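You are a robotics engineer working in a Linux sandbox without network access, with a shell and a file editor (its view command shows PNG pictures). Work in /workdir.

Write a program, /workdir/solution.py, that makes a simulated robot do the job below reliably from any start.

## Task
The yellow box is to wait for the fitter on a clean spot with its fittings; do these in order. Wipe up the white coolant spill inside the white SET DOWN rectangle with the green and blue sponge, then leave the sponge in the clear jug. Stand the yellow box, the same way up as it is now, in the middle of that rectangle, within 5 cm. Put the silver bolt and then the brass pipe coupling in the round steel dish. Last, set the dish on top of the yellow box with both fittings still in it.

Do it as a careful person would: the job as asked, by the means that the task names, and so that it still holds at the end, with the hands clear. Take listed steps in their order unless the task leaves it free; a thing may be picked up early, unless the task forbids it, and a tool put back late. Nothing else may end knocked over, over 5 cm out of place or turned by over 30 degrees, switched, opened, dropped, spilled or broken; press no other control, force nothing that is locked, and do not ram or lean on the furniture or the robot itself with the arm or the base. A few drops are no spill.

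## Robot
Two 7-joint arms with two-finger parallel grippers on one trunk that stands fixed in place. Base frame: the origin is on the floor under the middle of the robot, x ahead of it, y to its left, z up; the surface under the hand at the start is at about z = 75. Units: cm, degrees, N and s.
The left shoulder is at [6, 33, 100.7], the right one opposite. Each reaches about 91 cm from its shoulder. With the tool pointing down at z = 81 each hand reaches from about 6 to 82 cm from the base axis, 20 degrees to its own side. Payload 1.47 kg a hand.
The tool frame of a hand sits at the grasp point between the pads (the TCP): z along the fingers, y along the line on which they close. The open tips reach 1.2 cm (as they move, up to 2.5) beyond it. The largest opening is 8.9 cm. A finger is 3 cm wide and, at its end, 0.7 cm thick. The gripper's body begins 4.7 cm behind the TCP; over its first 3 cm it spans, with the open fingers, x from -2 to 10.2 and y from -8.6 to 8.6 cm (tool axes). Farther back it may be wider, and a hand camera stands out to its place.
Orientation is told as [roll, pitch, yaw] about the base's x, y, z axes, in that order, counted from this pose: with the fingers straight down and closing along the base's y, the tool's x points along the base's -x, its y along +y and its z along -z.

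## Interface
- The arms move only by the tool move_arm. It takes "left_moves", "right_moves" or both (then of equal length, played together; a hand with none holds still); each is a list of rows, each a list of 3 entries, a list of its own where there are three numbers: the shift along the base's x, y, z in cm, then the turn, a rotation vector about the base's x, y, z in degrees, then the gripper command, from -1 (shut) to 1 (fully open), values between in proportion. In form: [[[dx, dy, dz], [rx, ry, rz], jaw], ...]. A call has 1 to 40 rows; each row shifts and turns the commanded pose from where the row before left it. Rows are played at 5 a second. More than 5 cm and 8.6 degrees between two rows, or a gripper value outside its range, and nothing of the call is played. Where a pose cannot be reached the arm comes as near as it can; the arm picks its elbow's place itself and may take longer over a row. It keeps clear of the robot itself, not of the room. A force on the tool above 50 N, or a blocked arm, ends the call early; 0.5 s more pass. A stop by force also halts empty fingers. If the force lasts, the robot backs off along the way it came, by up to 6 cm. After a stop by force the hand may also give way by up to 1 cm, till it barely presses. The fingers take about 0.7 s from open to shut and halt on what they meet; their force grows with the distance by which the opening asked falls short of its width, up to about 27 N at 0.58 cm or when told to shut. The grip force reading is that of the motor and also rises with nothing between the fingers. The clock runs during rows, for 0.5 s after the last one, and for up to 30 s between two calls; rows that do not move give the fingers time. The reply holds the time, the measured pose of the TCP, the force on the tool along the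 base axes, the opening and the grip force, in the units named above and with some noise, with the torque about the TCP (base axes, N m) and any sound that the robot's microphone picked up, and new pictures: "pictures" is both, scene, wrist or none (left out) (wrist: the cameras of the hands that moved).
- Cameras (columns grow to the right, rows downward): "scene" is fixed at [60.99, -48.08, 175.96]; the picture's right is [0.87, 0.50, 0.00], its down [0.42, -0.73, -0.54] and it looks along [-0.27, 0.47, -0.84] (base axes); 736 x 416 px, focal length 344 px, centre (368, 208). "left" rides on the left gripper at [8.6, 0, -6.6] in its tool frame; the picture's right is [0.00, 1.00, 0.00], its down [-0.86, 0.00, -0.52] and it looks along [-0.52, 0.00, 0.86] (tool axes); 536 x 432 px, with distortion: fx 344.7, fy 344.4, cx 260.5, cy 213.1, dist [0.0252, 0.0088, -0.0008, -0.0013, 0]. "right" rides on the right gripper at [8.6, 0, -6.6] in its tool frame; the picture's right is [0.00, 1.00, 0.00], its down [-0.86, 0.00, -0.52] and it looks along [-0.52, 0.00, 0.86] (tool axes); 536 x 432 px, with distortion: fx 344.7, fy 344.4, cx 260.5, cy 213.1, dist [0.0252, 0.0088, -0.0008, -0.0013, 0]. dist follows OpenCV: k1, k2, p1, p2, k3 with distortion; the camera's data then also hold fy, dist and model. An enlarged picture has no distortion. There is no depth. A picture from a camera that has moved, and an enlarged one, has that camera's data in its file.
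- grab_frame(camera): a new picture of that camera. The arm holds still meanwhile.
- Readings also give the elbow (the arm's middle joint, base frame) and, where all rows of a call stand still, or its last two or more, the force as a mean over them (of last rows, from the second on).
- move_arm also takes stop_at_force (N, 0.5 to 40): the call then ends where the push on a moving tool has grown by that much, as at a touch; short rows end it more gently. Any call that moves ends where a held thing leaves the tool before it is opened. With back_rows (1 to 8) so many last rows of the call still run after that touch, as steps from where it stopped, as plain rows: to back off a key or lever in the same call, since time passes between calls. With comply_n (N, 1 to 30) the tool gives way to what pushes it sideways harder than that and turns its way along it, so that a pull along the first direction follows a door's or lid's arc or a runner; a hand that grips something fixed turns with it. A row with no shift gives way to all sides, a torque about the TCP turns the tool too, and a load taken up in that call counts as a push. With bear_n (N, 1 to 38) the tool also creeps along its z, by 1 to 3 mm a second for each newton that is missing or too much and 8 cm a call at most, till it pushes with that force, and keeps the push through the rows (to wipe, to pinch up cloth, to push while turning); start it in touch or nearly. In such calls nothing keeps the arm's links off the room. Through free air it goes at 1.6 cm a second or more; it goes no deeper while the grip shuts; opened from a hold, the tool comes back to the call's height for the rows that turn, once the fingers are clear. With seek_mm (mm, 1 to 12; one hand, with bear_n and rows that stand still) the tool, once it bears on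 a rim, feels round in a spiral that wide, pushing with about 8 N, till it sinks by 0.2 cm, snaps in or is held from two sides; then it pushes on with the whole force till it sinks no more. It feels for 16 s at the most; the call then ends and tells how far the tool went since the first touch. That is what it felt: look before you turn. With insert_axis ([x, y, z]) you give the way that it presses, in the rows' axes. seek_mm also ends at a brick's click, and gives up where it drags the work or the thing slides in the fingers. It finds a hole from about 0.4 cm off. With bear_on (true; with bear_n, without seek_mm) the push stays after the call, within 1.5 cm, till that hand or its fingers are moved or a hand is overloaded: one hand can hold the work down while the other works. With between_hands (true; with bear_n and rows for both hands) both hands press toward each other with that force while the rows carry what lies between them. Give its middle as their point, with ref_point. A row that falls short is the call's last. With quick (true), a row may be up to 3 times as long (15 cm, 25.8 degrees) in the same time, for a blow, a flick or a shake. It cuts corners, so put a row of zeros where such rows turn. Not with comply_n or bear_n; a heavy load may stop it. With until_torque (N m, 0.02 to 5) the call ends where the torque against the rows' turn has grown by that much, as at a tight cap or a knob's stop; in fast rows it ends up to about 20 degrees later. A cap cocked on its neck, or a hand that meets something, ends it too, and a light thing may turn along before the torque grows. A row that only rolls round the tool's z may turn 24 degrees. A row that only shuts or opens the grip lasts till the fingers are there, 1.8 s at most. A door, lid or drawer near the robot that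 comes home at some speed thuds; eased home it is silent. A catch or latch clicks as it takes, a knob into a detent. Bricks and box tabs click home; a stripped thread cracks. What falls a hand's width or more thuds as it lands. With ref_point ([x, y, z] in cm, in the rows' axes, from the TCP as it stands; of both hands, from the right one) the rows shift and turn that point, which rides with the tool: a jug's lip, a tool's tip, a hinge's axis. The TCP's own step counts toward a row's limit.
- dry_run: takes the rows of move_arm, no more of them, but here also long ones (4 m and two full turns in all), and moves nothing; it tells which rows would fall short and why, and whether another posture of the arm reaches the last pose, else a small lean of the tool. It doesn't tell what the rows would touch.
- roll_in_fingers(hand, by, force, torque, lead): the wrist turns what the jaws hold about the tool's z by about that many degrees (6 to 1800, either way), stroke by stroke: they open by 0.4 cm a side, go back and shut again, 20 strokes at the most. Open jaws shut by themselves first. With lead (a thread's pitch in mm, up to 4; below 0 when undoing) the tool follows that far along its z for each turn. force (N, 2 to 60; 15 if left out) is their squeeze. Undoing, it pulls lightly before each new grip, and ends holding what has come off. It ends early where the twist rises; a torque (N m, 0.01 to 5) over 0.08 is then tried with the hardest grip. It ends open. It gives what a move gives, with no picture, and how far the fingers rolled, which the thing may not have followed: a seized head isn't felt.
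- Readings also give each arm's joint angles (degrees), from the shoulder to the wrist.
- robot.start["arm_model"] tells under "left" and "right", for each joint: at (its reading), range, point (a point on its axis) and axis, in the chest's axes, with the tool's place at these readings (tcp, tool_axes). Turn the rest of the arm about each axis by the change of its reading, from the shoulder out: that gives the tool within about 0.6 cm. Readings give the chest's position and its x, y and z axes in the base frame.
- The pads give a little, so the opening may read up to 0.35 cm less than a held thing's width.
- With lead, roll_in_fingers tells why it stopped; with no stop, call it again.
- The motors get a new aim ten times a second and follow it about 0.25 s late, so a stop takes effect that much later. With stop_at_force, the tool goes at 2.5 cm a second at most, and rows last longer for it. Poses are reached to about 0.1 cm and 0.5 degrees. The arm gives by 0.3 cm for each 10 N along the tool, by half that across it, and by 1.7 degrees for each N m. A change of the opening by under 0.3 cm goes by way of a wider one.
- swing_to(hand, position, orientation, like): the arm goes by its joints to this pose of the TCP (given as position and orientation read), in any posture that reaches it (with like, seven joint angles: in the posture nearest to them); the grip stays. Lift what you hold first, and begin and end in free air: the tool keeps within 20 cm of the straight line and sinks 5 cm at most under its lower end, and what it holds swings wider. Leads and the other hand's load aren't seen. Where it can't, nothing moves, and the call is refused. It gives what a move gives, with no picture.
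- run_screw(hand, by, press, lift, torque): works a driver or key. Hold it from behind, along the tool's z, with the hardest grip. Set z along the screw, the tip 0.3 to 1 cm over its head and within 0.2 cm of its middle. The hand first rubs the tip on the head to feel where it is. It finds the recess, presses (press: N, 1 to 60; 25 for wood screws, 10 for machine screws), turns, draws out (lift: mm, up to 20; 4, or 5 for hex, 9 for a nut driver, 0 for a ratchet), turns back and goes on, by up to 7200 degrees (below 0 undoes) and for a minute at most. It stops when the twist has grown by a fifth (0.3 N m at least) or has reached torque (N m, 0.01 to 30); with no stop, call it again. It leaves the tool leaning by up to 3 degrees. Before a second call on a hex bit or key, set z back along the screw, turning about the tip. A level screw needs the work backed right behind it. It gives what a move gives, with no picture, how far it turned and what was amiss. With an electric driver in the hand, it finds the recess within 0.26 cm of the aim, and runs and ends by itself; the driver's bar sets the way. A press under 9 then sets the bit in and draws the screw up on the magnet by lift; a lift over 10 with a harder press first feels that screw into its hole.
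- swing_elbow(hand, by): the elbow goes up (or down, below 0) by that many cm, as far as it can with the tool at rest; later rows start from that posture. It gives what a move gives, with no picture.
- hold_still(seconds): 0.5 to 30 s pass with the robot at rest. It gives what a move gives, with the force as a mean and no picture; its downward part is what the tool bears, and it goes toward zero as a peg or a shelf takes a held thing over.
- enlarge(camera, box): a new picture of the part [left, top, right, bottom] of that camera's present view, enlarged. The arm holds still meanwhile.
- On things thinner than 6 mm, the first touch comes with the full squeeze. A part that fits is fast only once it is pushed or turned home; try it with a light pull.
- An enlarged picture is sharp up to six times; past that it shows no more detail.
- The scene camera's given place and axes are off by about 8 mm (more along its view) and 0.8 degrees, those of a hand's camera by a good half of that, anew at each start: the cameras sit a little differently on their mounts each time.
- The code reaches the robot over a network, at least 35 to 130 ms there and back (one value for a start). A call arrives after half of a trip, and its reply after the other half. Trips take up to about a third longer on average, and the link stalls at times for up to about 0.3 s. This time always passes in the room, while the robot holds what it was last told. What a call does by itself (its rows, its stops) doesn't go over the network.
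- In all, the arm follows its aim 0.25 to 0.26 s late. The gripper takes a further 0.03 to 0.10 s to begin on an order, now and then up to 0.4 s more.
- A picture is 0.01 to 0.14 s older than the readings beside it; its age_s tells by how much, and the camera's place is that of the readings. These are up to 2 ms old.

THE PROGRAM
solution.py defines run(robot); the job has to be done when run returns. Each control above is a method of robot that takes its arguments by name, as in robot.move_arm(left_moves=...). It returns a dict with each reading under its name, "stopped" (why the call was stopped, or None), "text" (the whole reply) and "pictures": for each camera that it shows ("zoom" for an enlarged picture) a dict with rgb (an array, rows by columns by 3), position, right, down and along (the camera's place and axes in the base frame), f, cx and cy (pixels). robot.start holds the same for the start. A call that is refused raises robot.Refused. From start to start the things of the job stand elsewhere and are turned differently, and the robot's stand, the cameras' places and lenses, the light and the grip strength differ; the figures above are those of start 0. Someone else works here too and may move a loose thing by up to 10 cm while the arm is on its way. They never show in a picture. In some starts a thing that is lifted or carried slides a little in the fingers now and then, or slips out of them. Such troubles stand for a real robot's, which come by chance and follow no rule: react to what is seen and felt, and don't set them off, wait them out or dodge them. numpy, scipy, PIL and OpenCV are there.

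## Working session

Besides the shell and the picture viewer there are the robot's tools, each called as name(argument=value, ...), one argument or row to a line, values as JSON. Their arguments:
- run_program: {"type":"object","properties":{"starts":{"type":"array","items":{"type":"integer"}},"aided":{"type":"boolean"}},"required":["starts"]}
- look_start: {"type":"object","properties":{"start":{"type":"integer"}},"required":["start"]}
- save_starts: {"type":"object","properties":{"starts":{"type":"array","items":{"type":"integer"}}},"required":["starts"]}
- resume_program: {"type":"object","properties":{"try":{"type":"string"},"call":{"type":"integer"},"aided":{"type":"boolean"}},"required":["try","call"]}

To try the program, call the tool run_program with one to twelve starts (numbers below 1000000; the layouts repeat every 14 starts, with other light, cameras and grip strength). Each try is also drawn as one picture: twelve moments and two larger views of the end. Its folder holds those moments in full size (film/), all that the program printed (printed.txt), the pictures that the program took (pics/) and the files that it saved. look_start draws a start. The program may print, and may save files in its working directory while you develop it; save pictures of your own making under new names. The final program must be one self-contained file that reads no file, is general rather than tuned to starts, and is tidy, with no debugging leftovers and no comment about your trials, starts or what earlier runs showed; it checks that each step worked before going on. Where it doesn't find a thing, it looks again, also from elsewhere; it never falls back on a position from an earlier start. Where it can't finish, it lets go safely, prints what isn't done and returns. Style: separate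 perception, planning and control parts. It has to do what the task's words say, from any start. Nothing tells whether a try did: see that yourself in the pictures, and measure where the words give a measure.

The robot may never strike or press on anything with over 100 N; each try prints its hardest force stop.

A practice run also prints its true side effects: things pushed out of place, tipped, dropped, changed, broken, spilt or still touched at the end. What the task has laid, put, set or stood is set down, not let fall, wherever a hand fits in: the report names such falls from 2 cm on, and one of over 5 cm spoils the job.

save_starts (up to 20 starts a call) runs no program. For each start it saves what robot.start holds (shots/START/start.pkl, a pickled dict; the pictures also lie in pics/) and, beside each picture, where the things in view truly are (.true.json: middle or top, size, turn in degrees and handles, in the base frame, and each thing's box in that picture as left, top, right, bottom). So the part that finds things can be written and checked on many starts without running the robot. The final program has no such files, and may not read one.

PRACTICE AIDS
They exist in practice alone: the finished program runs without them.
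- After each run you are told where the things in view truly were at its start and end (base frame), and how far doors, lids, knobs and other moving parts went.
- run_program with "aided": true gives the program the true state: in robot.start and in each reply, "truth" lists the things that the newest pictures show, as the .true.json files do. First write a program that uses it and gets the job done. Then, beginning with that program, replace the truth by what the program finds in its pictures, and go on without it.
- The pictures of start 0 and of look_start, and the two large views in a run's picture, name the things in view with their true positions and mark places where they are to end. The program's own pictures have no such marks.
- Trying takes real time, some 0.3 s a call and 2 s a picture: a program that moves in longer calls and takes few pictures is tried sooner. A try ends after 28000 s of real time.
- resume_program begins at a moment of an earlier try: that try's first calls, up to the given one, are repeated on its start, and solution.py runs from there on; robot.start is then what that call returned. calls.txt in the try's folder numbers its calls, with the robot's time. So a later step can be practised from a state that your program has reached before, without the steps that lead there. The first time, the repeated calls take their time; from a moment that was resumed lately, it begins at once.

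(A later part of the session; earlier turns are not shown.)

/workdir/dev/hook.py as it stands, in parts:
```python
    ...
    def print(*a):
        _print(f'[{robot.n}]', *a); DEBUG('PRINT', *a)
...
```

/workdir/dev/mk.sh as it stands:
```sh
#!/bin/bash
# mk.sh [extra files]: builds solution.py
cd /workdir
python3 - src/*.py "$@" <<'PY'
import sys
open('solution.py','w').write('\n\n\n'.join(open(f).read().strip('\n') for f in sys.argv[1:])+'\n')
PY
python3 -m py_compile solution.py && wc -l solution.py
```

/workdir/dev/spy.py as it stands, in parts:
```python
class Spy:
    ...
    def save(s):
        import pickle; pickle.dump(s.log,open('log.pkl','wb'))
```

```bash
cd /workdir && W=220 dev/tr.sh 016_start60 128 175; cat dev/tr.sh
```

```text
128 t297.4 swing_to  l p[29.97,37.03,124.75] o[0.0,0.0,119.9] F[0.3,0.6,0.6] gap8.9 g0.0 q[-10,-32,0,98,0,114,-70]
129 t299.7 swing_to  r p[46.06,-29.05,119.02] o[-0.3,17.9,-29.9] F[-0.7,-0.1,0.4] gap8.87 g0.2 q[-1,5,0,73,10,118,-147]
131 t304.1 swing_to  r p[50.07,-9.02,113.01] o[-0.2,20.1,-179.8] F[-1.0,1.1,0.2] gap8.87 g0.1 q[32,-9,1,106,-11,66,36]
133 t307.1 swing_to  r p[30.01,-36.97,124.7] o[0.2,0.0,-120.0] F[0.0,0.9,-0.4] gap8.87 g0.0 q[-10,-33,0,98,0,114,-70]
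   # scene box 0.89@[65.9,17.0] sponge 0.90@[42.6,34.8] dish 0.62@[42.1,-44.1] /0.18@[53.5,23.7] jug 0.34@[42.2,34.9] coupling 0.55@[34.4,6.7] /-0.00@[34.0,-52.1] bolt 0.19@[58.4,46.2] /0.37@[39.2,-42.0]
   # undone ['coupling', 'dish'] spill 0
   # errand coupling dish right [34.4  6.7 77.7] [  54.   21.   -0.  125.   -0.   34. -130.]
135 t314.5 swing_to  r p[34.4,6.6,105.96] o[-0.1,-0.1,4.7] F[-0.2,-0.5,0.4] gap8.87 g0.1 q[47,2,7,100,0,79,-130]
136 t323.2 {'right': 5, F: 8.0} r p[34.42,6.74,87.69] o[-0.1,-0.1,4.7] F[0.2,-0.3,0.6] gap8.87 g0.1 q[52,10,2,121,-1,50,-130]
   # again (last [34.4, 6.7]) coupling 0.50@[33.2,6.8]
138 t325.1 {'right': 5} r p[34.38,6.66,105.99] o[-0.1,-0.1,4.7] F[0.3,-0.1,-0.1] gap8.87 g0.0 q[50,2,4,100,0,79,-130]
139 t327.2 swing_to  r p[30.0,-37.06,124.76] o[0.0,0.3,-120.0] F[0.3,-0.4,0.1] gap8.87 g0.1 q[-10,-32,0,98,0,114,-70]
   # PRINT Setback: the coupling isn't where it was.
140 t329.2 swing_to  l p[46.01,22.89,118.97] o[0.0,18.0,35.1] F[-0.3,0.1,-0.3] gap8.9 g0.2 q[4,4,2,74,13,115,-135]
142 t332.9 swing_to  l p[57.95,26.95,111.03] o[0.0,20.1,-179.8] F[0.3,0.3,0.1] gap8.9 g0.0 q[3,-7,4,108,-2,59,8]
144 t335.3 swing_to  l p[30.01,37.0,124.74] o[0.1,0.2,120.3] F[0.7,-0.3,-0.5] gap8.9 g0.0 q[-10,-32,0,98,0,114,-69]
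145 t337.6 swing_to  r p[46.05,-29.03,119.04] o[0.1,18.1,-29.9] F[-0.4,0.3,-0.2] gap8.87 g0.1 q[-1,5,1,73,10,118,-147]
147 t342.0 swing_to  r p[50.07,-9.03,113.02] o[0.0,19.9,-179.6] F[0.1,0.0,-0.3] gap8.87 g0.0 q[31,-9,2,106,-11,67,35]
149 t344.9 swing_to  r p[30.01,-37.01,124.75] o[0.1,-0.2,-120.2] F[0.4,0.2,-0.6] gap8.87 g0.2 q[-10,-32,0,98,0,114,-69]
   # scene box 0.88@[65.9,17.1] sponge 0.91@[42.6,34.7] dish 0.62@[42.1,-44.1] /0.19@[53.5,23.6] jug 0.33@[42.2,34.9] coupling 0.53@[34.5,6.7] /0.00@[34.0,-52.1] bolt 0.20@[58.4,46.3] /0.38@[39.2,-42.0]
   # undone ['coupling', 'dish'] spill 0
   # errand coupling dish right [34.5  6.7 77.7] [ 54.  21.  -0. 124.  -0.  35.  49.]
151 t352.3 swing_to  r p[34.49,6.74,105.97] o[0.1,0.2,-174.6] F[-0.5,-0.6,-0.4] gap8.87 g0.0 q[45,2,10,100,0,78,49]
152 t360.2 {'right': 5, F: 8.0} r p[34.46,6.7,87.68] o[0.0,0.2,-174.6] F[-0.3,-0.9,0.2] gap8.87 g0.0 q[44,10,10,121,-2,50,51]
   # again (last [34.5, 6.7]) coupling 0.71@[31.5,6.8]
154 t362.1 {'right': 5} r p[34.53,6.78,105.98] o[0.0,0.0,-174.6] F[-0.2,0.0,-0.6] gap8.87 g0.1 q[43,2,11,100,0,79,49]
155 t365.2 swing_to  r p[30.01,-36.98,124.71] o[0.0,0.0,-119.8] F[0.3,-0.2,-0.3] gap8.87 g0.1 q[-10,-32,0,98,0,114,-70]
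   # PRINT Setback: the coupling isn't where it was.
156 t367.4 swing_to  l p[46.05,22.88,119.01] o[-0.1,18.0,35.0] F[0.6,-0.5,-0.5] gap8.9 g0.0 q[4,4,2,74,13,115,-135]
158 t371.0 swing_to  l p[57.99,27.0,111.01] o[0.0,20.0,-180.0] F[-0.1,0.1,-0.1] gap8.9 g0.0 q[3,-7,4,108,-2,59,8]
160 t373.4 swing_to  l p[29.98,37.04,124.67] o[-0.3,0.1,120.1] F[0.6,0.1,0.0] gap8.9 g0.0 q[-10,-33,0,98,0,114,-70]
161 t375.7 swing_to  r p[46.12,-29.02,118.94] o[-0.2,17.9,-29.9] F[1.2,0.8,-0.1] gap8.87 g0.1 q[-1,5,1,73,10,118,-147]
163 t380.1 swing_to  r p[50.02,-9.06,112.97] o[0.0,20.1,-180.0] F[-0.8,1.3,0.0] gap8.87 g0.1 q[31,-9,2,106,-12,66,36]
165 t383.1 swing_to  r p[29.99,-36.95,124.69] o[0.1,0.0,-120.0] F[-0.3,0.2,0.7] gap8.87 g0.1 q[-10,-33,0,98,0,114,-70]
   # scene box 0.88@[65.9,17.0] sponge 0.90@[42.6,34.7] dish 0.60@[42.1,-44.0] /0.18@[53.5,23.7] jug 0.33@[42.2,34.9] coupling 0.54@[34.4,6.7] /-0.00@[34.0,-52.1] bolt 0.19@[58.4,46.4] /0.32@[38.0,-45.0]
   # undone ['coupling', 'dish'] spill 0
   # errand coupling dish right [34.4  7.1 78.2] [  59.   26.   -1.  114.   -8.   51. -120.]
167 t390.7 swing_to  r p[34.3,9.02,107.25] o[-11.9,0.2,2.8] F[0.6,0.2,-0.3] gap8.87 g0.0 q[57,15,3,79,-7,96,-123]
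168 t399.7 {'right': 5, F: 8.0} r p[34.31,9.1,88.05] o[-11.9,0.2,2.8] F[0.7,-0.1,-0.3] gap8.87 g0.0 q[58,20,1,105,-8,66,-120]
   # again (last [34.4, 6.7]) coupling 0.53@[33.8,6.8]
170 t401.7 {'right': 4} r p[34.32,9.1,88.04] o[-11.9,0.2,2.8] F[-0.1,-0.4,-0.2] gap5.28 g0.0 q[58,20,1,105,-8,66,-120]
171 t402.5 {'right': 1} r p[33.87,9.15,88.04] o[-12.0,0.2,4.6] F[-0.1,0.1,-0.1] gap5.28 g0.1 q[58,19,2,105,-8,66,-121]
172 t408.3 {'right': 26, F: 5.0} r p[34.08,7.18,78.15] o[-12.0,0.2,4.6] F[-0.1,-0.1,-0.7] gap5.28 g0.0 q[56,26,2,114,-10,51,-120]
173 t410.3 {'right': 5} r p[34.1,7.19,78.16] o[-12.0,0.2,4.6] F[-0.5,0.6,0.0] gap3.01 g24.0 q[56,26,2,114,-10,51,-120]
174 t411.4 {'right': 3} r p[34.1,7.16,81.17] o[-12.0,0.2,4.6] F[-1.1,0.0,-1.2] gap3.01 g24.0 q[55,23,2,113,-10,55,-120]
      TRUTH brass coupling [34.0, 6.8, 76.4] -> [34.0, 6.8, 79.4] yaw 5.0 tilt 0
175 t412.8 hold_still {'seconds': 0.8} l p[30.01,37.01,124.7] o[-0.2,0.1,120.1] F[-1.2,-0.9,-0.4] gap8.9 g0.0 q[-10,-33,0,98,0,114,-70] r p[34.1,7.17,81.14] o[-12.0,0.2,4.6] F[-0.2,1.1,-0.5] T[0.01,0.0,0.0] gap3.01 g24.5
#!/bin/bash
# tr.sh run_dir [from to]: compact trace
awk -v a=${2:-0} -v b=${3:-99999} '/^[0-9]/{n=$1} n>=a&&n<=b' /workdir/runs/$1/trace.txt | grep -v "grab_frame" | sed -E "s/move_arm //; s/_moves//; s/stopped in row//; s/the force on the tool changed by as much as was asked.*/TOUCH/; s/ T\[[^]]*\]//; s/'stop_at_force'/F/; s/\{'like'[^}]*\}//; s/ \((left|right) hand\)//" | cut -c1-${W:-200}
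```

```bash
cd /workdir && ls runs/016_start60/pics | sed -n 1,200p | tr '\n' ' ' | cut -c1-1500; python3 - <<'E'
from PIL import Image
import glob
fs=[f for n in (137,153,169) for f in glob.glob(f'runs/016_start60/pics/{n:03d}*right.png')]
print(fs)
if fs:
    ims=[Image.open(f) for f in fs]
    W=sum(i.width for i in ims)
    o=Image.new('RGB',(W,ims[0].height))
    x=0
    for i in ims: o.paste(i,(x,0)); x+=i.width
    o.save('v/s60.png')
E
```

```text
000_left.json 000_left.png 000_right.json 000_right.png 000_scene.json 000_scene.png 005_left.json 005_left.png 008_left.json 008_left.png 011_right.json 011_right.png 014_right.json 014_right.png 018_left.json 018_left.png 020_scene.json 020_scene.png 025_left.json 025_left.png 053_left.json 053_left.png 055_left.json 055_left.png 059_right.json 059_right.png 062_right.json 062_right.png 064_scene.json 064_scene.png 068_left.json 068_left.png 079_left.json 079_left.png 089_left.json 089_left.png 091_left.json 091_left.png 095_right.json 095_right.png 097_right.json 097_right.png 099_scene.json 099_scene.png 103_scene.json 103_scene.png 106_scene.json 106_scene.png 120_left.json 120_left.png 122_left.json 122_left.png 125_right.json 125_right.png 128_right.json 128_right.png 130_scene.json 130_scene.png 134_right.json 134_right.png 144_right.json 144_right.png 153_left.json 153_left.png 155_left.json 155_left.png 158_right.json 158_right.png 160_right.json 160_right.png 163_scene.json 163_scene.png 166_right.json 166_right.png 171_left.json 171_left.png 173_left.json 173_left.png 176_right.json 176_right.png 178_right.json 178_right.png 181_scene.json 181_scene.png 184_right.json 184_right.png 189_left.json 189_left.png 191_left.json 191_left.png 194_right.json 194_right.png 196_right.json 196_right.png 198_scene.json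 198_scene.png 201_right.json 201_right.png 211_right.json 211_right.png 220_left.json 220_left.png 222_left.json 222_left.png 225_right.json 225_right.png 227_r
[]
```

```bash
cd /workdir && python3 - <<'E'
from PIL import Image
fs=[f'runs/016_start60/pics/{n:03d}_right.png' for n in (166,184,201)]
ims=[Image.open(f) for f in fs]
W=sum(i.width for i in ims)
o=Image.new('RGB',(W,ims[0].height))
x=0
for i in ims: o.paste(i,(x,0)); x+=i.width
o.save('v/s60.png')
E
cat dev/replay.py | head -60; cat dev/hook.py
```

```text
exec(open('/workdir/dev/surv.py').read())
def arm_balls(last):
    out=[]
    for h in HANDS:
        R=Rotation.from_euler('xyz',last[h+'_orientation'],degrees=True).as_matrix()@FINGERS_DOWN
        out+= [MODELS[h].balls(np.array(last[h+'_joint angles'],float),np.empty((0,4))),place_balls(Pose(np.array(last[h+'_position'],float),R),hand_balls(last[h+'_finger_gap']))]
    return np.vstack(out)
def view_of(e,C=None):
    return View.of(e['cam'],e['pic'],(C or {}).get(e['cam'],NO_CORRECTION)).without_balls(arm_balls(e['last']))
def load_run(run):
    import re,json
    L=load_log(f'/workdir/runs/{run}/log.pkl'); state=dict(L[0]['last']); at={}
    for line in open(f'/workdir/runs/{run}/trace.txt'):
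        if line[0].isdigit():
            for m in re.finditer(r' ([lr]) p(\[.*?\]) o(\[.*?\]) F\S+ T\S+ gap(\S+) g\S+ q(\[.*?\])',line):
                h={'l':'left','r':'right'}[m[1]]
                state.update({h+'_position':json.loads(m[2]),h+'_orientation':json.loads(m[3]),h+'_finger_gap':float(m[4]),h+'_joint angles':json.loads(m[5])})
            at[int(line.split()[0])]=dict(state)
    for e in L:
        if e['n']: e['last']=at[e['n']]
    return L
def surveys(run):
    """yields (n, views, T, area, entries)"""
    L=load_run(run); groups=[]; cur=[]
    for e in L:
        if e['n']==0: continue
        if e['cam']=='scene':
            if len(cur)>=3: groups.append(cur)
            cur=[]
        elif e['cam'] in HANDS and e['last'][e['cam']+'_position'][2]>105.5 and e['last'][e['cam']+'_finger_gap']>8.5: cur.append(e)
    C=None
    for g in groups:
        if C is None:
            vs=[view_of(e) for e in g[:4]]; area,C=fit_area(vs,find_area(vs))
        yield g[0]['n'],[view_of(e,C) for e in g],g[-1]['T'],area,g,C
def truth_in_dish(T,name):
    t=T[{'coupling':'brass coupling'}.get(name,name)]['centre']; d=T['steel parts dish']['centre']
    return level_distance(t,d)<7 and abs(t[2]-d[2])<2.5


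_run = run
def run(robot):
    robot = Spy(robot); G = globals()
    def DEBUG(*w):
        robot.f.write('   # ' + ' '.join(str(x) for x in w) + '\n'); robot.f.flush()
    def after(owner, name, log):
        fn = G[name] if owner is None else getattr(owner, name)
        def wrapped(*a, **k):
            r = fn(*a, **k); log(r, *a); return r
        G.__setitem__(name, wrapped) if owner is None else setattr(owner, name, wrapped)
    seen = []
    def short(m, t): return f"{m:.2f}@{t.pose.p[:2].round(1).tolist()}".replace(' ', '') if t and t.pose else '-'
    after(None, 'find_on_bench', lambda r, name, *a: seen.append(f"{name} {short(*r)}"))
    after(None, 'find_stowed', lambda r, name, *a: r[1] and seen.append(f"/{short(*r)}"))
    def flush(tag):
        DEBUG(tag, ' '.join(seen)); seen.clear()
    after(None, 'read_scene', lambda r, *a: flush('scene'))
    after(None, 'find_again', lambda r, name, v, sc: flush(f"again (last {sc[name].pose.p[:2].round(1).tolist()})"))
    after(None, 'colour_has_spread', lambda r, *a: r and DEBUG('spread'))
    def stock(r, job):
        DEBUG('undone', job.undone, 'spill', len(job.spill)); robot.tag = 'undone'
    after(Job, 'take_stock', stock)
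    def errand(r, w, lookout, e, reach):
        DEBUG('errand', e.name, e.holder or ('drag' if e.drags else 'wipe' if e.strokes else 'lay'), reach.hand, reach.grasp.pose.p.round(1), reach.way_in.joints.round())
        robot.tag = 'errand ' + e.name
    after(Worker, '__init__', errand)
    global print
    _print = print
    def print(*a):
        _print(f'[{robot.n}]', *a); DEBUG('PRINT', *a)
    try: _run(robot)
    finally: robot.save()
```

View /workdir/v/s60.png

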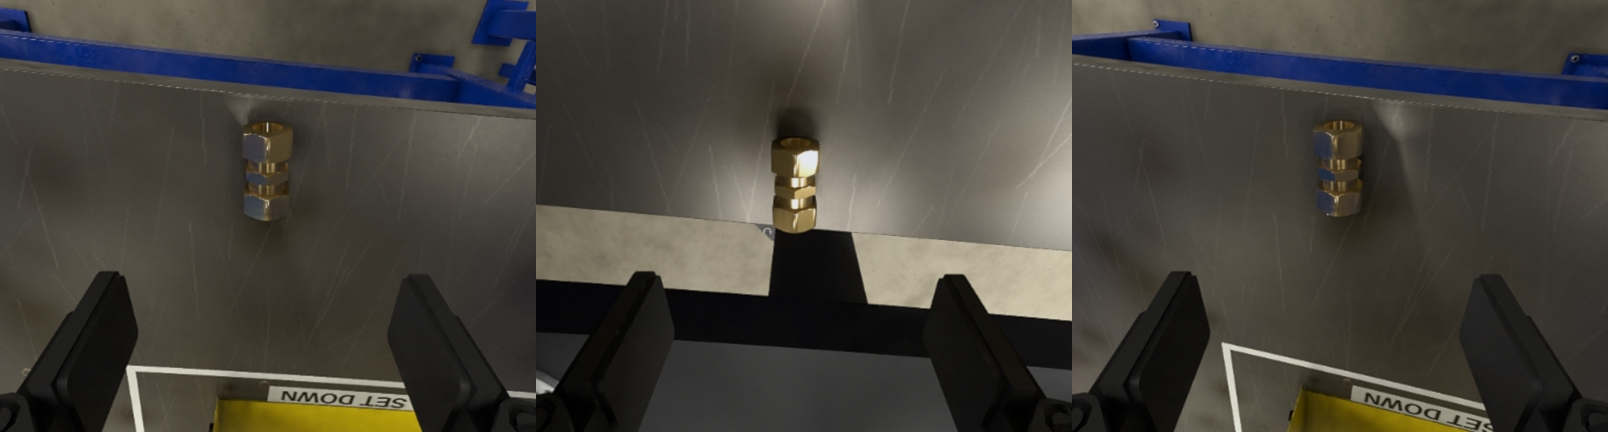

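```bash
cd /workdir && cat src/30_paths.py src/40_errands.py
```

```text
# ======================================================================================================
# Planning: the robot's shape, obstacles and paths
# ======================================================================================================

JOINT_MARGIN = 6.0
STRAIGHTEST_ELBOW = 32.0
TURN_WEIGHT = 20.0      # cm that a radian counts for when solving for joints


def tip_reach(gap):
    """How far the fingertips stand out beyond the TCP."""
    return float(np.interp(gap, (0.0, 2.4, 4.5, 5.8, 7.5, FULL_GAP), (2.35, 2.5, 2.38, 2.15, 1.75, 1.2)))


def hand_balls(gap):
    """Balls (x, y, z, radius) in the tool frame that fill the hand."""
    tip, pad = tip_reach(gap), gap / 2
    gaps = (0.0, 3.1, 5.8, FULL_GAP)
    link_y, link_z = np.interp(gap, gaps, (4.4, 5.9, 7.0, 7.9)), np.interp(gap, gaps, (-3.9, -4.5, -5.5, -6.9))
    half = [(x, pad + 0.35, tip - 0.35, 0.35) for x in (-1.2, 0.0, 1.2)]
    half += [(x, pad + 0.7, tip - back, 0.7) for x in (-0.9, 0.9) for back in (1.5, 3.0)]
    half += [(x, pad + 0.95, tip - 4.6, 0.7) for x in (-0.7, 0.7)]
    half += [(0.0, (pad + 0.95 + link_y) / 2, (tip - 4.6 + link_z) / 2, 0.8), (0.0, link_y, link_z, 0.8)]
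    half += [(0.0, 2.9, -7.0, 2.4), (0.0, 2.0, -10.5, 3.2), (0.0, 1.2, -14.0, 3.9)]
    middle = [(0.0, 0.0, -7.0, 2.4), (0.0, 0.0, -19.0, 5.0), (0.0, 0.0, -24.5, 5.5),
              (-4.0, 0.0, -9.3, 2.1), (-4.0, 0.0, -11.0, 2.1), (9.2, 0.0, -8.2, 2.0), (5.5, 0.0, -10.8, 1.2)]
    return np.array(half + [(x, -y, z, r) for x, y, z, r in half] + middle)


class ArmModel:
    """Kinematics of one arm."""

    LINK_RADII = np.array([7.0, 7.0, 8.0, 6.5, 6.0, 6.0, 6.0, 5.5, 5.5, 6.0])

    def __init__(self, model, chest):
        self.zero = np.array(model["at"], float)
        self.low, self.high = np.array(model["range"], float).T
        self.points = chest.to_world(model["point"])
        self.axes = np.array(model["axis"], float) @ chest.R.T
        self.axes /= np.linalg.norm(self.axes, axis=1, keepdims=True)
        self.tool = chest @ Pose(np.array(model["tcp"], float),
                                 Rotation.from_matrix(np.array(model["tool_axes"], float).T).as_matrix())
        self.cross = np.cross(np.eye(3), self.axes[:, None, :])
        self.shoulder = self.points[0]

    @cached_property
    def rest(self):
        """The arm drawn back and up, out of the other's way."""
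        return self.waiting(24.0, 4.0, 24.0)

    @cached_property
    def ready(self):
        """The hand high over the middle of the bench."""
        return self.waiting(36.0, -20.0, 22.0)

    @cached_property
    def resting_body(self):
        """The arm at rest, with the room round its shoulder that the other arm is kept out of."""
        balls = self.balls(self.rest.joints, np.array([(3.0, 0.0, -5.0, 9.0), (0.0, 0.0, -17.0, 6.0)]))
        return Balls(np.vstack([balls, (*self.shoulder, 9.5)]))

    def waiting(self, ahead, outward, up):
        side = np.sign(self.shoulder[1])
        pose = Pose(self.shoulder + (ahead, side * outward, up), tool_axes(side * 120.0))
        return Course(self, pose, self.posture(pose))

    def forward(self, joints):
        """The tool's pose, and a point on and the axis of each joint."""
        angles = np.radians(joints - self.zero)[:, None, None]
        turns = np.eye(3) + np.sin(angles) * self.cross + (1 - np.cos(angles)) * (self.cross @ self.cross)
        R, shift = np.eye(3), np.zeros(3)
        points, axes = np.empty((7, 3)), np.empty((7, 3))
        for i in range(7):
            points[i], axes[i] = R @ self.points[i] + shift, R @ self.axes[i]
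            R = R @ turns[i]
            shift = points[i] - R @ self.points[i]
        return Pose(shift, R) @ self.tool, points, axes

    def allows(self, joints):
        return bool(np.all((joints > self.low + JOINT_MARGIN) & (joints < self.high - JOINT_MARGIN)))

    def solve(self, joints, goal, rounds=8):
        """Joints that reach the goal with the least motion, as the robot's own choice does; or None."""
        for _ in range(rounds):
            tool, points, axes = self.forward(joints)
            twist = cv2.Rodrigues(goal.R @ tool.R.T)[0].ravel()
            error = np.concatenate([goal.p - tool.p, TURN_WEIGHT * twist])
            if error @ error < 0.04:
                return joints
            lever = tool.p - points
            linear = axes[:, (1, 2, 0)] * lever[:, (2, 0, 1)] - axes[:, (2, 0, 1)] * lever[:, (1, 2, 0)]
            jacobian = np.vstack([linear.T, TURN_WEIGHT * axes.T])
            change = np.degrees(jacobian.T @ np.linalg.solve(jacobian @ jacobian.T + 2.0 * np.eye(6), error))
            joints = joints + change * min(1.0, 25.0 / np.abs(change).max())
        return None

    def posture(self, goal, wrist=(0.0, 70.0)):
        """Joints for the goal with the elbow up and joints five and six near the given angles; or None."""
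        towards = heading_of(goal.backed(24.7).p - self.shoulder) * np.sign(self.axes[0, 2])
        joints = np.array([towards, 10.0, 0.0, 100.0, *wrist, 0.0])
        joints[6] = heading_of((self.forward(joints)[0].R.T @ goal.R)[:, 0]) * np.sign(self.axes[6] @ self.tool.R[:, 2])
        joints = self.solve(joints, goal, rounds=40)
        if joints is None:
            return None
        joints[6] = wrap(joints[6])
        return joints if self.allows(joints) and joints[3] > STRAIGHTEST_ELBOW else None

    def follow(self, joints, poses):
        """The joints at each of the poses, or None where the arm can't keep to them in comfort."""
        track = []
        for pose in poses:
            after = self.solve(joints, pose)
            if after is None or not self.allows(after) or np.abs(after - joints).max() > 35.0:
                return None
            if after[3] < min(STRAIGHTEST_ELBOW, joints[3] - 0.5):
                return None
            joints = after
            track.append(joints)
        return track

    def balls(self, joints, tool_balls):
        """Balls in the base frame that fill the arm's links, and then the given ones of the tool frame."""
        tool, points, axes = self.forward(joints)
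        elbow, wrist = points[3], points[4]
        forearm = axes[4] * np.sign(axes[4] @ (elbow - wrist))
        links = [(self.shoulder + points[2]) / 2, points[2], elbow]
        links += [wrist + along * forearm for along in (30.0, 22.0, 14.0, 7.0)]
        links += [wrist + 3.0 * axes[5], wrist - 3.0 * axes[5], wrist]
        centres = np.vstack([links, tool.to_world(tool_balls[:, :3])])
        return np.column_stack([centres, np.concatenate([self.LINK_RADII, tool_balls[:, 3]])])


@dataclass(frozen=True, eq=False)
class Course:
    """Where an arm will be after some poses, and the least room that it has on the way."""
    model: ArmModel
    pose: Pose
    joints: np.ndarray
    poses: tuple = ()
    room: float = np.inf

    def onward(self):
        """An empty course from the end of this one."""
        return replace(self, poses=())

    def room_along(self, track, shape, bodies):
        """The room at each of the postures. The fingers and the load may come down to the bench, the rest nearly."""
        balls = np.array([self.model.balls(joints, shape) for joints in track])
        bulky = balls[:, balls[0, :, 3] > 0.75]
        return np.minimum(clearance(balls, bodies), 3.0 * ((bulky[..., 2] - bulky[..., 3]).min(axis=1) - BENCH_Z - 0.3))

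    def along(self, poses, shape, bodies, margin):
        """The course continued through the poses, or None. A tight start may be left, but not made tighter."""
        if not poses:
            return self
        track = self.model.follow(self.joints, poses)
        if track is None:
            return None
        room = self.room_along([self.joints] + track, shape, bodies)
        if room[1:].min() < min(margin, room[0] - 0.2) or room[-1] < min(margin, room[0] + 0.5):
            return None
        return replace(self, pose=poses[-1], joints=track[-1], poses=self.poses + tuple(poses),
                       room=min(self.room, room[1:].min()))

    def straight(self, goal, shape, bodies, margin=0.3, step=2.5):
        return self.along(leg(self.pose, goal, step), shape, bodies, margin)

    def routes(self, goal):
        """Ways to the goal as lists of corners, those first that stay lowest, so that a slip does the least harm."""
        start, (lowest, highest) = self.pose, sorted((self.pose.p[2], goal.p[2]))
        back = direction(heading_of(start.p - goal.p))
        for distance in (18.0, 22.0, 26.0) if goal.p[2] > lowest + 10.0 else ():
            if distance < level_distance(start.p, goal.p):
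                above = goal.shifted(distance * back)
                yield [start, above.at_height(lowest), above, goal]
        levels = np.array([lowest + 2.5, highest, *(BENCH_Z + np.array([12.0, 22.0, 30.0, 38.0]))])
        for height in (lowest, *np.sort(levels[levels > lowest + 2.0])):
            first, last = start.at_height(max(height, start.p[2])), goal.at_height(max(height, goal.p[2]))
            yield [start, first, last, goal]
            for aside in (6.0, -6.0, 12.0, -12.0) if max(height, goal.p[2]) < BENCH_Z + 15.0 else ():
                across = leg(first, last, 2.0)
                if len(across) > 5:
                    yield [start, first, across[len(across) // 2].shifted(aside * np.cross(UP, back)), last, goal]

    def travel(self, goal, shape, bodies, margin=1.5, step=4.5):
        """The course continued to the goal by the first free route, or None."""
        if clearance(place_balls(goal, shape), bodies) < margin:
            return None
        for corners in self.routes(goal):
            poses = polyline(corners, step)
            balls = np.array([place_balls(pose, shape) for pose in [goal, *poses[len(poses) // 3::3]]])
            if clearance(balls, bodies).min() > margin and balls[..., 2].min() > BENCH_Z + 0.8:
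                course = self.along(poses, shape, bodies, margin)
                if course:
                    return course
        return None

    def swings_to(self, goal, bodies):
        """The courses to swing to in turn, so that the open hand and the arm keep well clear on the way to the goal."""
        for route in ([goal], [self.model.ready, goal]):
            track = np.vstack([np.linspace(a.joints, b.joints, 14) for a, b in zip([self, *route], route)])
            room = self.room_along(track, hand_balls(FULL_GAP), bodies)
            if room.min() > min(3.0, room[0] - 0.1):
                return route
        return None


# ======================================================================================================
# Planning: errands, each of which takes a thing and puts it down elsewhere
# ======================================================================================================

SWING_Z = BENCH_Z + 31.0                    # the empty hand swings only from this height up
ROOMY = 1.5                                 # a plan with this much room needs no better one
WRIST_DOWN = ((0.0, 70.0),)                 # joints five and six to start from, for a hand that points down
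WRIST_LEVEL = ((-120.0, 50.0), (120.0, 50.0))


@dataclass(frozen=True, eq=False)
class Stop:
    """A pose at which the hand grips or lets go, and how the empty hand gets in or out."""
    pose: Pose
    opening: float
    outside: Pose
    squeeze: float = 0.0    # the opening asked for in the grip
    lift: float = 3.0       # the full hand comes and goes straight over this height
    press: float = 3.5      # the push that tells that the thing is down; with none it is let go unsupported
    rank: float = 0.0       # the lower, the better

    def moved(self, change):
        return replace(self, pose=change @ self.pose, outside=change @ self.outside)


@dataclass(frozen=True, eq=False)
class Errand:
    """grasps(scene, shoulder) and places(scene, grip, tool) give the stops to choose from, the best first."""
    name: str
    grasps: object
    places: object
    holder: str = None
    strokes: object = None  # what is done with the thing on the way
    drags: bool = False     # the thing isn't lifted, but slid along under the fingertips
    wrists: tuple = WRIST_DOWN
    step: float = 4.0
    margin: float = 1.5


@dataclass(frozen=True, eq=False)
class Reach:
    """The way of the empty hand: swings to above the thing, then rows to the outside of the grasp and into it."""
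    hand: str
    grasp: Stop
    swings: list
    way_down: Course
    way_in: Course


@dataclass(frozen=True, eq=False)
class Delivery:
    """The way of the full hand to just above the place."""
    place: Stop
    across: Course
    room: float


@dataclass(frozen=True, eq=False)
class Planner:
    """Plans for one arm, while the other is at rest."""
    models: dict
    hand: str
    scene: Scene

    @property
    def model(self):
        return self.models[self.hand]

    @cached_property
    def fixed(self):
        return self.scene.equipment + [model.resting_body for model in self.models.values() if model is not self.model]

    def bodies(self, *but):
        return self.fixed + self.scene.bodies(*but)

    def around(self, name, *but):
        """The bodies that are left when the thing is taken with what is in it."""
        return self.bodies(name, *self.scene.contents(name), *but)

    def reach(self, name, grasp, wrist):
        """The reach from the arm's rest to the grasp, or None."""
        narrow, wide = hand_balls(grasp.opening), hand_balls(FULL_GAP)
        beside = self.bodies(name, self.scene[name].stowed and HOLDERS[name])
        if clearance(place_balls(grasp.pose, narrow), beside) < 0.3:
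            return None
        for pose in high_poses(self.model, grasp.outside):
            joints = self.model.posture(pose, wrist)
            if joints is None:
                continue
            entry = Course(self.model, pose, joints)
            way_down = entry.straight(grasp.outside, wide, self.bodies(), 1.0, 4.5)
            way_in = way_down and way_down.onward().straight(grasp.pose, narrow, beside)
            swings = way_in and self.model.rest.swings_to(entry, self.bodies())
            if swings:
                return Reach(self.hand, grasp, swings, way_down, way_in)
        return None

    def way_out(self, course, stop, beside, afterwards):
        """The course of the empty hand from the stop to a pose from which it can swing to its rest; or None."""
        out = course.straight(stop.outside, hand_balls(stop.opening), beside)
        for pose in high_poses(self.model, stop.outside) if out else ():
            up = out.straight(pose, hand_balls(stop.opening), beside, 1.0, 4.5)
            if up and up.swings_to(self.model.rest, afterwards):
                return up
        return None

    def delivery(self, errand, course, grip, gap):
        """A good delivery for a hand that has lifted the thing, or None; grip is the thing's pose in the tool frame."""
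        thing = self.scene[errand.name]
        shape, around = loaded_shape(thing, grip, gap), self.around(errand.name)
        handle = self.scene["jug"].bodies[1:2] if errand.holder == "jug" else []
        beside = self.around(errand.name, errand.holder) + handle

        def deliveries():
            for place in errand.places(self.scene, grip, course.pose):
                if clearance(place_balls(place.pose, np.vstack([shape, hand_balls(place.opening)])), beside) < 0.3:
                    continue
                if self.model.solve(course.joints, place.pose, rounds=20) is None:
                    continue
                carry = course.straight if errand.drags else course.travel
                across = carry(place.pose.raised(place.lift), shape, around, errand.margin, errand.step)
                down = across and across.straight(place.pose, shape, beside)
                afterwards = around + replace(thing, pose=place.pose @ grip).bodies
                away = down and self.way_out(down, place, beside, afterwards)
                if away:
                    yield Delivery(place, across, away.room)

        return roomiest(deliveries(), lambda delivery: delivery.room, min(ROOMY, course.room), most=4)

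    def strokes(self, errand, course, grip, gap):
        shape = loaded_shape(self.scene[errand.name], grip, gap)
        return errand.strokes(self.scene, course, grip, shape, self.around(errand.name))

    def whole(self, errand, grasp, wrist):
        """The reach to the grasp, if the whole errand can be done from it; else None."""
        reach = self.reach(errand.name, grasp, wrist)
        if reach is None:
            return None
        thing = self.scene[errand.name]
        grip = grasp.pose.inverse() @ thing.pose
        clear = self.around(errand.name, thing.stowed and HOLDERS[errand.name])
        course = reach.way_in.straight(grasp.pose.raised(grasp.lift), loaded_shape(thing, grip, grasp.squeeze), clear)
        if course and errand.strokes:
            course = (self.strokes(errand, course, grip, grasp.squeeze) or [None])[-1]
        return reach if course and self.delivery(errand, course.onward(), grip, grasp.squeeze) else None


def plan_errand(errand, scene, models, failed=()):
    """The reach with which one of the arms can do the whole errand, or None. Grasps that have failed come last."""
    def rank(choice):
        _, grasp, _ = choice
        alike = [old for old in failed if np.allclose(grasp.pose.R, old.R, atol=0.1)]
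        return grasp.rank + sum(level_distance(grasp.pose.p, old.p) < 1.0 for old in alike)

    planners = [Planner(models, hand, scene) for hand in nearest_first(models, scene[errand.name].pose.p)]
    choices = [(planner, grasp, wrist) for planner in planners
               for grasp in errand.grasps(scene, planner.model.shoulder) for wrist in errand.wrists]
    reaches = (planner.whole(errand, grasp, wrist) for planner, grasp, wrist in sorted(choices, key=rank))
    return roomiest(filter(None, reaches), lambda reach: reach.way_in.room, ROOMY, most=6)


def roomiest(plans, room, enough, most):
    """The first plan with enough room, or else the one with the most among the first few."""
    tried = []
    for plan in itertools.islice(plans, most):
        if room(plan) >= enough:
            return plan
        tried.append(plan)
    return max(tried, key=room, default=None)


def loaded_shape(thing, grip, gap):
    """The hand's balls with the thing in it."""
    points = replace(thing, pose=Pose.upright((0.0, 0.0, 0.0))).bodies[0].surface()
    return np.vstack([hand_balls(gap), np.insert(grip.to_world(points), 3, 0.0, axis=1)])


def high_poses(model, pose):
    """Poses above this one from which the hand may swing, drawn toward the shoulder if need be."""
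    inward = direction(heading_of(model.shoulder - pose.p))
    height = max(pose.p[2], SWING_Z + 6.0 * abs(pose.R[2, 1]))
    return [pose.at_height(height + more).shifted(pull * inward) for pull, more in ((0.0, 0.0), (9.0, 0.0), (4.0, 8.0))]


def nearest_first(models, point):
    return sorted(models, key=lambda hand: level_distance(models[hand].shoulder, point))


def by_turn(stops, tool):
    """The stops, those first that take the least turn from the tool's pose."""
    return sorted(stops, key=lambda stop: -np.trace(stop.pose.R @ tool.R.T))


def tip_depth(gap, pitch):
    """How far the lowest corner of the fingertips lies below the TCP."""
    return tip_reach(gap) * np.cos(np.radians(pitch)) + 1.55 * abs(np.sin(np.radians(pitch)))
```

```bash
cd /workdir && cat src/41_task.py; W=200 dev/tr.sh 016_start70 0 999 | grep -n -i "box" | cut -c1-200 | head -20
```

```text
# ======================================================================================================
# Planning: the grasps and places of this job
# ======================================================================================================

def from_above(pose, opening, squeeze, hover=10.0, lift=3.0):
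    """A stop that is entered along the fingers; the more upright these are, the better."""
    return Stop(pose, opening, pose.backed(hover), squeeze, lift, rank=round(1.0 + pose.R[2, 2], 2))


def graspable(name, grasps, scene, models, hands=HANDS):
    """Whether one of the hands gets to one of the first two grasps with room to spare."""
    for hand, grasp in itertools.product(hands, grasps(scene, None)[:2]):
        planner = Planner(models, hand, scene)
        reach = planner.reach(name, grasp, WRIST_DOWN[0])
        if reach:
            balls = planner.model.balls(reach.way_in.joints, hand_balls(grasp.opening))
            if clearance(balls, planner.bodies(name)) > 2.5:
                return True
    return False


def sponge_cross_grasps(scene, shoulder):
    """From above across the sponge's width, with the fingertips clear of the bench."""
    sponge = scene["sponge"]
    _, width, height = sponge.size
    poses = [sponge.pose @ Pose((height + 0.2) * UP, tool_axes(flip, pitch))
             for pitch in (0.0, 20.0, -20.0, 35.0) for flip in (0.0, 180.0)]
    return [from_above(pose, min(width + 2.5, FULL_GAP), 0.7 * width) for pose in poses]


def sponge_end_grasps(scene, shoulder):
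    """Across the sponge's width at its very end, with the fingers pointing along it as nearly as they can."""
    sponge = scene["sponge"]
    length, width, height = sponge.size
    opening, squeeze = min(width + 2.5, FULL_GAP), 0.5 * width
    if height > length:
        poses = [sponge.pose @ Pose((height - 0.3) * UP, tool_axes(flip)) for flip in (0.0, 180.0)]
        return [from_above(pose, opening, squeeze) for pose in poses]
    stops = []
    for pitch, flip in itertools.product((63.0, 55.0), (0.0, 180.0)):
        point = (length / 2 - 0.2) * direction(flip) + max(height / 2 + 1.0, tip_depth(squeeze, pitch) + 0.3) * UP
        pose = sponge.pose @ Pose(point, tool_axes(flip, pitch))
        stops.append(Stop(pose, opening, pose.backed(5.0).raised(5.0), squeeze))
    return stops


def jug_places(scene, grip, tool):
    """The sponge hangs almost upright over the jug's floor; the hand's linkage stays just above the rim."""
    jug, sponge = scene["jug"], scene["sponge"]
    middle = grip.to_world(sponge.size[2] / 2 * UP)
    pitch = -15.0 if sponge.size[0] > sponge.size[2] else 0.0
    stops = []
    for heading in np.arange(0.0, 360.0, 20.0):
        axes = tool_axes(heading, pitch)
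        point = jug.pose.p - pitch / 20.0 * direction(heading) - axes @ middle
        pose = Pose(point, axes).at_height(jug.pose.p[2] + jug.size[2] - 2.6)
        stops.append(Stop(pose, sponge.size[1] + 0.3, pose.backed(8.0), lift=14.5, press=0.0))
    return by_turn(stops, tool)


def sponge_lay_places(models, spill=()):
    """Places in the area that leave the spill's spot in view, and from which the sponge can be taken by its end."""
    def places(scene, grip, tool):
        sponge, now = scene["sponge"], tool @ grip
        spots = [scene.area @ Pose.upright((x, y, 0.0), yaw) for x in (-2.0, 3.0) for y in (0.0, -9.0, 9.0, -14.0, 14.0)
                 for yaw in np.arange(0.0, 360.0, 30.0)]
        wet = np.reshape(spill, (-1, 3))
        spots = [spot for spot in spots if np.all(Block(spot, *standing(sponge.size)).distance(wet) > 1.5)]
        tried, hands = {}, nearest_first(models, scene["jug"].pose.p)[:1]
        for spot in sorted(spots, key=lambda spot: level_distance(spot.p, now.p) + 0.1 * abs(wrap(spot.yaw - now.yaw))):
            key = (*np.round(spot.p, 1), round(spot.yaw) % 180)
            if key not in tried:
                then = scene.with_thing(replace(sponge, pose=spot))
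                tried[key] = graspable("sponge", sponge_end_grasps, then, models, hands)
            if tried[key]:
                yield from_above(spot @ grip.inverse(), min(sponge.size[1] + 2.0, FULL_GAP), 0.0, hover=5.0)
    return places


def wiping_strokes(spill):
    """Lanes along the area, to and fro, that cover the spill."""
    def strokes(scene, course, grip, shape, bodies):
        local = scene.area.to_local(spill)
        low, high = local.min(axis=0), local.max(axis=0)
        middle, half = (low[0] + high[0]) / 2, max((high[0] - low[0]) / 2 - 2.0, 2.0)
        lanes = middle + half * np.array([0.0, -1.0, 1.0, 0.0])
        now = (course.pose @ grip).yaw - scene.area.yaw
        turns = sorted(np.arange(0.0, 360.0, 45.0), key=lambda yaw: abs(wrap(yaw - now)) + 2 * (yaw % 180))
        for yaw, order in itertools.product(turns, (1, -1)):
            ends = (low[1] - 4.5, high[1] + 4.5)[::order]
            corners = [scene.area @ Pose.upright((x, y, 0.0), yaw) @ grip.inverse()
                       for lane, x in enumerate(lanes) for y in ends[::(-1) ** lane]]
            above = course.onward().travel(corners[0].raised(2.0), shape, bodies)
            wiped = above and above.onward().along(polyline([above.pose, *corners], 2.0), shape, bodies, 0.8)
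            lifted = wiped and wiped.onward().straight(corners[-1].raised(3.0), shape, bodies)
            if lifted:
                return above, replace(wiped, poses=tuple(corners)), lifted
        return None
    return strokes


def box_grasps(scene, shoulder):
    """The top sheet is pinched from the open side, with the fingers pointing at the centre of mass."""
    box, stops = scene["box"], []
    for yaw, side in itertools.product((0.0, -10.0, 10.0, -20.0, 20.0), (90.0, -90.0)):
        depth = 4.0 - 0.02 * abs(yaw)
        x = BOX_LIP_X + depth
        point = np.array([x, (x - BOX_MASS_X) * np.tan(np.radians(yaw)), box.size[2] - 0.12])
        pose = box.pose @ Pose(point, tool_axes(yaw, -90.0) @ turn("z", side))
        if pose.R[:, 0] @ box.pose.R[:, 0] < 0.01:      # the camera must not lead
            stops.append(Stop(pose, 3.0, pose.backed(9.0), 0.0, lift=1.5, press=8.0))
    return stops


def box_places(scene, grip, tool):
    spots = [scene.area @ Pose.upright((x, y, 0.0), yaw) for x, y in ((0.0, 0.0), (1.5, 0.0), (0.0, -2.0), (0.0, 2.0))
             for yaw in (0.0, 8.0, -8.0)]
    poses = [spot @ grip.inverse() for spot in spots]
    return [Stop(pose, 2.0, pose.backed(9.0), lift=1.5, press=8.0) for pose in poses]


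def fitting_grasps(name, headings=(0.0, 180.0)):
    """From above, across the fitting or, at a heading of 90 degrees, from end to end."""
    leans = ((0.0, 0.0), (0.0, 12.0), (0.0, -12.0), (20.0, 0.0), (-20.0, 0.0), (35.0, 0.0), (-35.0, 0.0))

    def grasps(scene, shoulder):
        thing, stops = scene[name], []
        for (pitch, roll), heading in itertools.product(leans, headings):
            width = thing.size[1 if heading % 180 == 0 else 0]
            axes, opening = tool_axes(heading, pitch, roll), width + 2.4
            if opening * abs(np.sin(np.radians(roll))) > 0.7 * thing.size[2]:
                continue
            height = tip_depth(width, pitch) + 0.2 + abs(np.sin(np.radians(roll))) * opening / 2
            point = axes[:, 2] * (height - thing.size[2] / 2) / axes[2, 2] + thing.size[2] / 2 * UP
            stops.append(from_above(thing.pose @ Pose(point, axes), opening, 0.0))
        return stops
    return grasps


def dish_places(name):
    """The first fitting goes to one side of the dish's floor, so that the second has room beside it."""
    def places(scene, grip, tool):
        dish, width = scene["dish"], scene[name].size[1]
        offsets = (3.2, -3.2) if name == "bolt" else (1.8, -1.8, 0.0)
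        spots = [Pose.upright(dish.pose.p + DISH_FLOOR * UP, yaw) @ Pose.upright((0.0, offset, 0.0))
                 for yaw in (tool @ grip).yaw + np.arange(0.0, 360.0, 15.0) for offset in offsets]
        stops = [from_above(spot @ grip.inverse(), width + 1.0, 0.0, hover=7.0, lift=4.6) for spot in spots]
        return by_turn(stops, tool)
    return places


def sponge_presses(scene, shoulder):
    """The fingertips just over the sponge's top, in a row along it, and leaning either way if need be."""
    sponge = scene["sponge"]
    gap = 0.4 * sponge.size[0] - 1.4
    poses = [sponge.pose @ Pose((sponge.size[2] + 0.5) * UP, tool_axes(heading, pitch)).backed(tip_reach(gap))
             for pitch in (0.0, -15.0, 15.0, -30.0, 30.0) for heading in (90.0, -90.0)]
    return [from_above(pose, gap, gap, lift=0.0) for pose in poses]


def open_places(name, lift, models):
    """Places on the bench from which the thing is easy to take; a fitting's are out of the way of the box."""
    def places(scene, grip, tool):
        thing, now = scene[name], (tool @ grip).at_height(BENCH_Z)
        grasps = fitting_grasps(name) if name in FITTINGS else sponge_cross_grasps
        opening = min(np.abs(grip.R[1]) @ thing.size + 1.5, FULL_GAP)
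        taken = kept_clear(scene) + scene.bodies(name)
        for distance, heading in itertools.product((6, 10, 14, 20, 26, 32, 38), np.arange(0.0, 360.0, 30.0)):
            spot = now.shifted(distance * direction(heading))
            laid = replace(thing, pose=spot)
            if not scene.on_worktop(spot.p, 6.0) or (name in FITTINGS and lies_in(laid, taken, 4.0)):
                continue
            if graspable(name, grasps, scene.with_thing(laid), models):
                yield from_above(spot @ grip.inverse(), opening, 0.0, hover=7.0, lift=lift)
    return places


def kept_clear(scene, for_box=True):
    """The bodies that no fitting should lie in: the area and, while it is to be brought there, the lane of the box."""
    area, box = Block(scene.area, *standing((*AREA_SIZE, 5.0))), scene.things.get("box")
    lane = [box.pose, *leg(box.pose, scene.area)] if box and for_box else []
    return [area, *(Block(pose, *standing(SIZE["box"])) for pose in lane)]


def lies_in(thing, bodies, margin):
    return min(body.distance(thing.bodies[0].surface()).min() for body in bodies) < margin


def dish_grasps(scene, shoulder):
    """The wall is pinched, on the side toward the shoulder if it can be, with the fingers along its slope."""
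    dish, stops = scene["dish"], []
    radius, height = RINGS["dish"][1]
    nearest = heading_of(shoulder - dish.pose.p)
    for turned, side in itertools.product(sorted(np.arange(-160.0, 181.0, 20.0), key=abs), (1.0, -1.0)):
        outward = nearest + turned
        point = dish.pose.p + (radius - 0.2) * direction(outward) + (height - 0.05) * UP
        stops.append(from_above(Pose(point, tool_axes(outward + side * 90.0, 0.0, -side * DISH_WALL_SLOPE)), 3.0, 0.0))
    return stops


def box_top_places(scene, grip, tool):
    box = scene["box"]
    middle = box.pose.to_world(((BOX_LIP_X + box.size[0] / 2) / 2, -0.5, box.size[2]))
    poses = [Pose.upright(middle, (tool @ grip).yaw + yaw) @ grip.inverse() for yaw in np.arange(0.0, 360.0, 20.0)]
    return by_turn([from_above(pose, 2.4, 0.0, hover=7.0, lift=4.0) for pose in poses], tool)


def wiping(spill, models):
    return Errand("sponge", sponge_cross_grasps, sponge_lay_places(models, spill), strokes=wiping_strokes(spill))


def relaying(models):
    return Errand("sponge", sponge_cross_grasps, sponge_lay_places(models))


def stowing(name):
    """The errand that brings a thing to its holder."""
    if name == "sponge":
        return Errand(name, sponge_end_grasps, jug_places, HOLDERS[name])
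    if name == "dish":
        return Errand(name, dish_grasps, box_top_places, HOLDERS[name], step=3.0)
    return Errand(name, fitting_grasps(name), dish_places(name), HOLDERS[name])


def moving_aside(name, models):
    return Errand(name, fitting_grasps(name, (0.0, 180.0, 90.0, -90.0)), open_places(name, 3.0, models))


def dragging(models):
    return Errand("sponge", sponge_presses, open_places("sponge", 0.0, models), drags=True, step=1.0, margin=0.8)


STANDING_BOX = Errand("box", box_grasps, box_places, wrists=WRIST_LEVEL, step=2.5, margin=0.8)
9:   # scene box 0.85@[57.0,-31.5] sponge 0.98@[48.2,9.2] dish 0.65@[32.4,-25.2] /0.18@[44.0,-32.0] jug 0.37@[43.5,38.2] coupling 0.69@[51.2,-6.3] /0.00@[24.3,-33.2] bolt 0.69@[35.9,12.4] /0.22@[28.5,
12:   # undone ['spill', 'sponge', 'box', 'bolt', 'coupling', 'dish'] spill 1595
39:   # scene box 0.98@[57.0,-31.4] sponge 0.98@[48.2,9.2] dish 0.65@[32.4,-25.2] /0.18@[44.0,-30.4] jug 0.37@[43.5,38.3] coupling 0.86@[42.5,-1.3] /-0.00@[24.3,-33.2] bolt 0.70@[35.9,12.4] /0.22@[28.
40:   # undone ['spill', 'sponge', 'box', 'bolt', 'coupling', 'dish'] spill 1587
78:   # scene box 0.95@[57.0,-31.4] sponge 0.98@[58.9,-2.1] dish 0.66@[32.4,-25.2] /0.19@[44.0,-30.4] jug 0.36@[43.5,38.3] coupling 0.87@[42.5,-1.3] /0.00@[24.3,-33.2] bolt 0.70@[35.9,12.4] /0.21@[27.
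79:   # undone ['sponge', 'box', 'bolt', 'coupling', 'dish'] spill 0
111:   # scene box 0.92@[57.0,-31.4] sponge 0.49@[44.3,43.0] dish 0.65@[32.4,-25.2] /0.18@[43.9,-32.2] jug 0.32@[43.5,38.2] coupling 0.87@[42.5,-1.2] /0.00@[24.3,-33.2] bolt 0.70@[35.9,12.4] /0.23@[27
112:   # undone ['box', 'bolt', 'coupling', 'dish'] spill 0
113:   # errand box lay right [ 54.3 -29.6  96.5] [  32.   -4.  -11.  156. -135.   70. -110.]
120:      TRUTH yellow box [57.0, -31.4, 85.8] -> [56.5, -31.5, 86.8] yaw 0.0 tilt 2
123:      TRUTH yellow box [56.8, -31.4, 87.1] -> [62.2, 9.6, 86.8] yaw -3.0 tilt 5
126:      TRUTH yellow box [62.2, 9.6, 86.9] -> [62.8, 9.1, 85.8] yaw -3.0 tilt 0
137:   # scene box 0.88@[62.7,9.1] sponge 0.51@[44.3,43.3] dish 0.64@[32.4,-25.2] /0.20@[63.2,15.2] jug 0.30@[43.5,38.2] coupling 0.91@[42.5,-1.2] /0.00@[24.4,-33.2] bolt 0.70@[35.9,12.4] /0.24@[27.7,
167:   # scene box 0.89@[62.7,9.1] sponge 0.58@[46.1,42.6] dish 0.64@[32.4,-25.2] /0.20@[61.8,15.5] jug 0.30@[43.5,38.2] coupling 0.91@[42.5,-1.2] /-0.00@[24.3,-33.2] bolt 0.22@[53.4,43.8] /0.62@[29.9
197:   # scene box 0.89@[62.7,9.1] sponge 0.56@[44.0,43.1] dish 0.65@[32.4,-25.2] /0.20@[61.8,15.5] jug 0.31@[43.5,38.2] coupling 0.00@[53.8,4.9] /0.69@[33.9,-25.9] bolt 0.21@[53.4,40.5] /0.62@[29.9,-
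199:   # errand dish box right [ 30.7 -32.3  79. ] [-13. -21.   5. 173.  42.  34. -31.]
231:   # scene box 0.71@[62.7,9.1] sponge 0.41@[43.8,39.3] dish 0.23@[67.8,44.5] /0.35@[63.5,8.4] jug 0.31@[43.5,38.2] coupling 0.00@[57.1,-8.8] /0.75@[65.1,6.3] bolt 0.22@[53.4,40.2] /0.64@[60.6,10.1
```

```bash
cd /workdir && dev/mk.sh && awk 'length>120' solution.py | wc -l; grep -n -i -E "truth|debug|open\(|pickle|trial|start [0-9]|earlier run|TODO|XXX" solution.py; python3 -m pyflakes solution.py 2>&1 | head; grep -n "print(" solution.py; cp solution.py dev/solution_clean_v1.py; md5sum solution.py
```

```text
1880 solution.py
0
python3.13: No module named pyflakes
1819:                print(f"Setback: {setback}.")
1879:        print(f"Stopped: {trouble}.")
1880:    print("Not done: " + "; ".join(STEPS[step] for step in job.undone) + "." if job.undone else "The job is done.")
be3492a1d76d75e06cc30ed18281362b  solution.py
```

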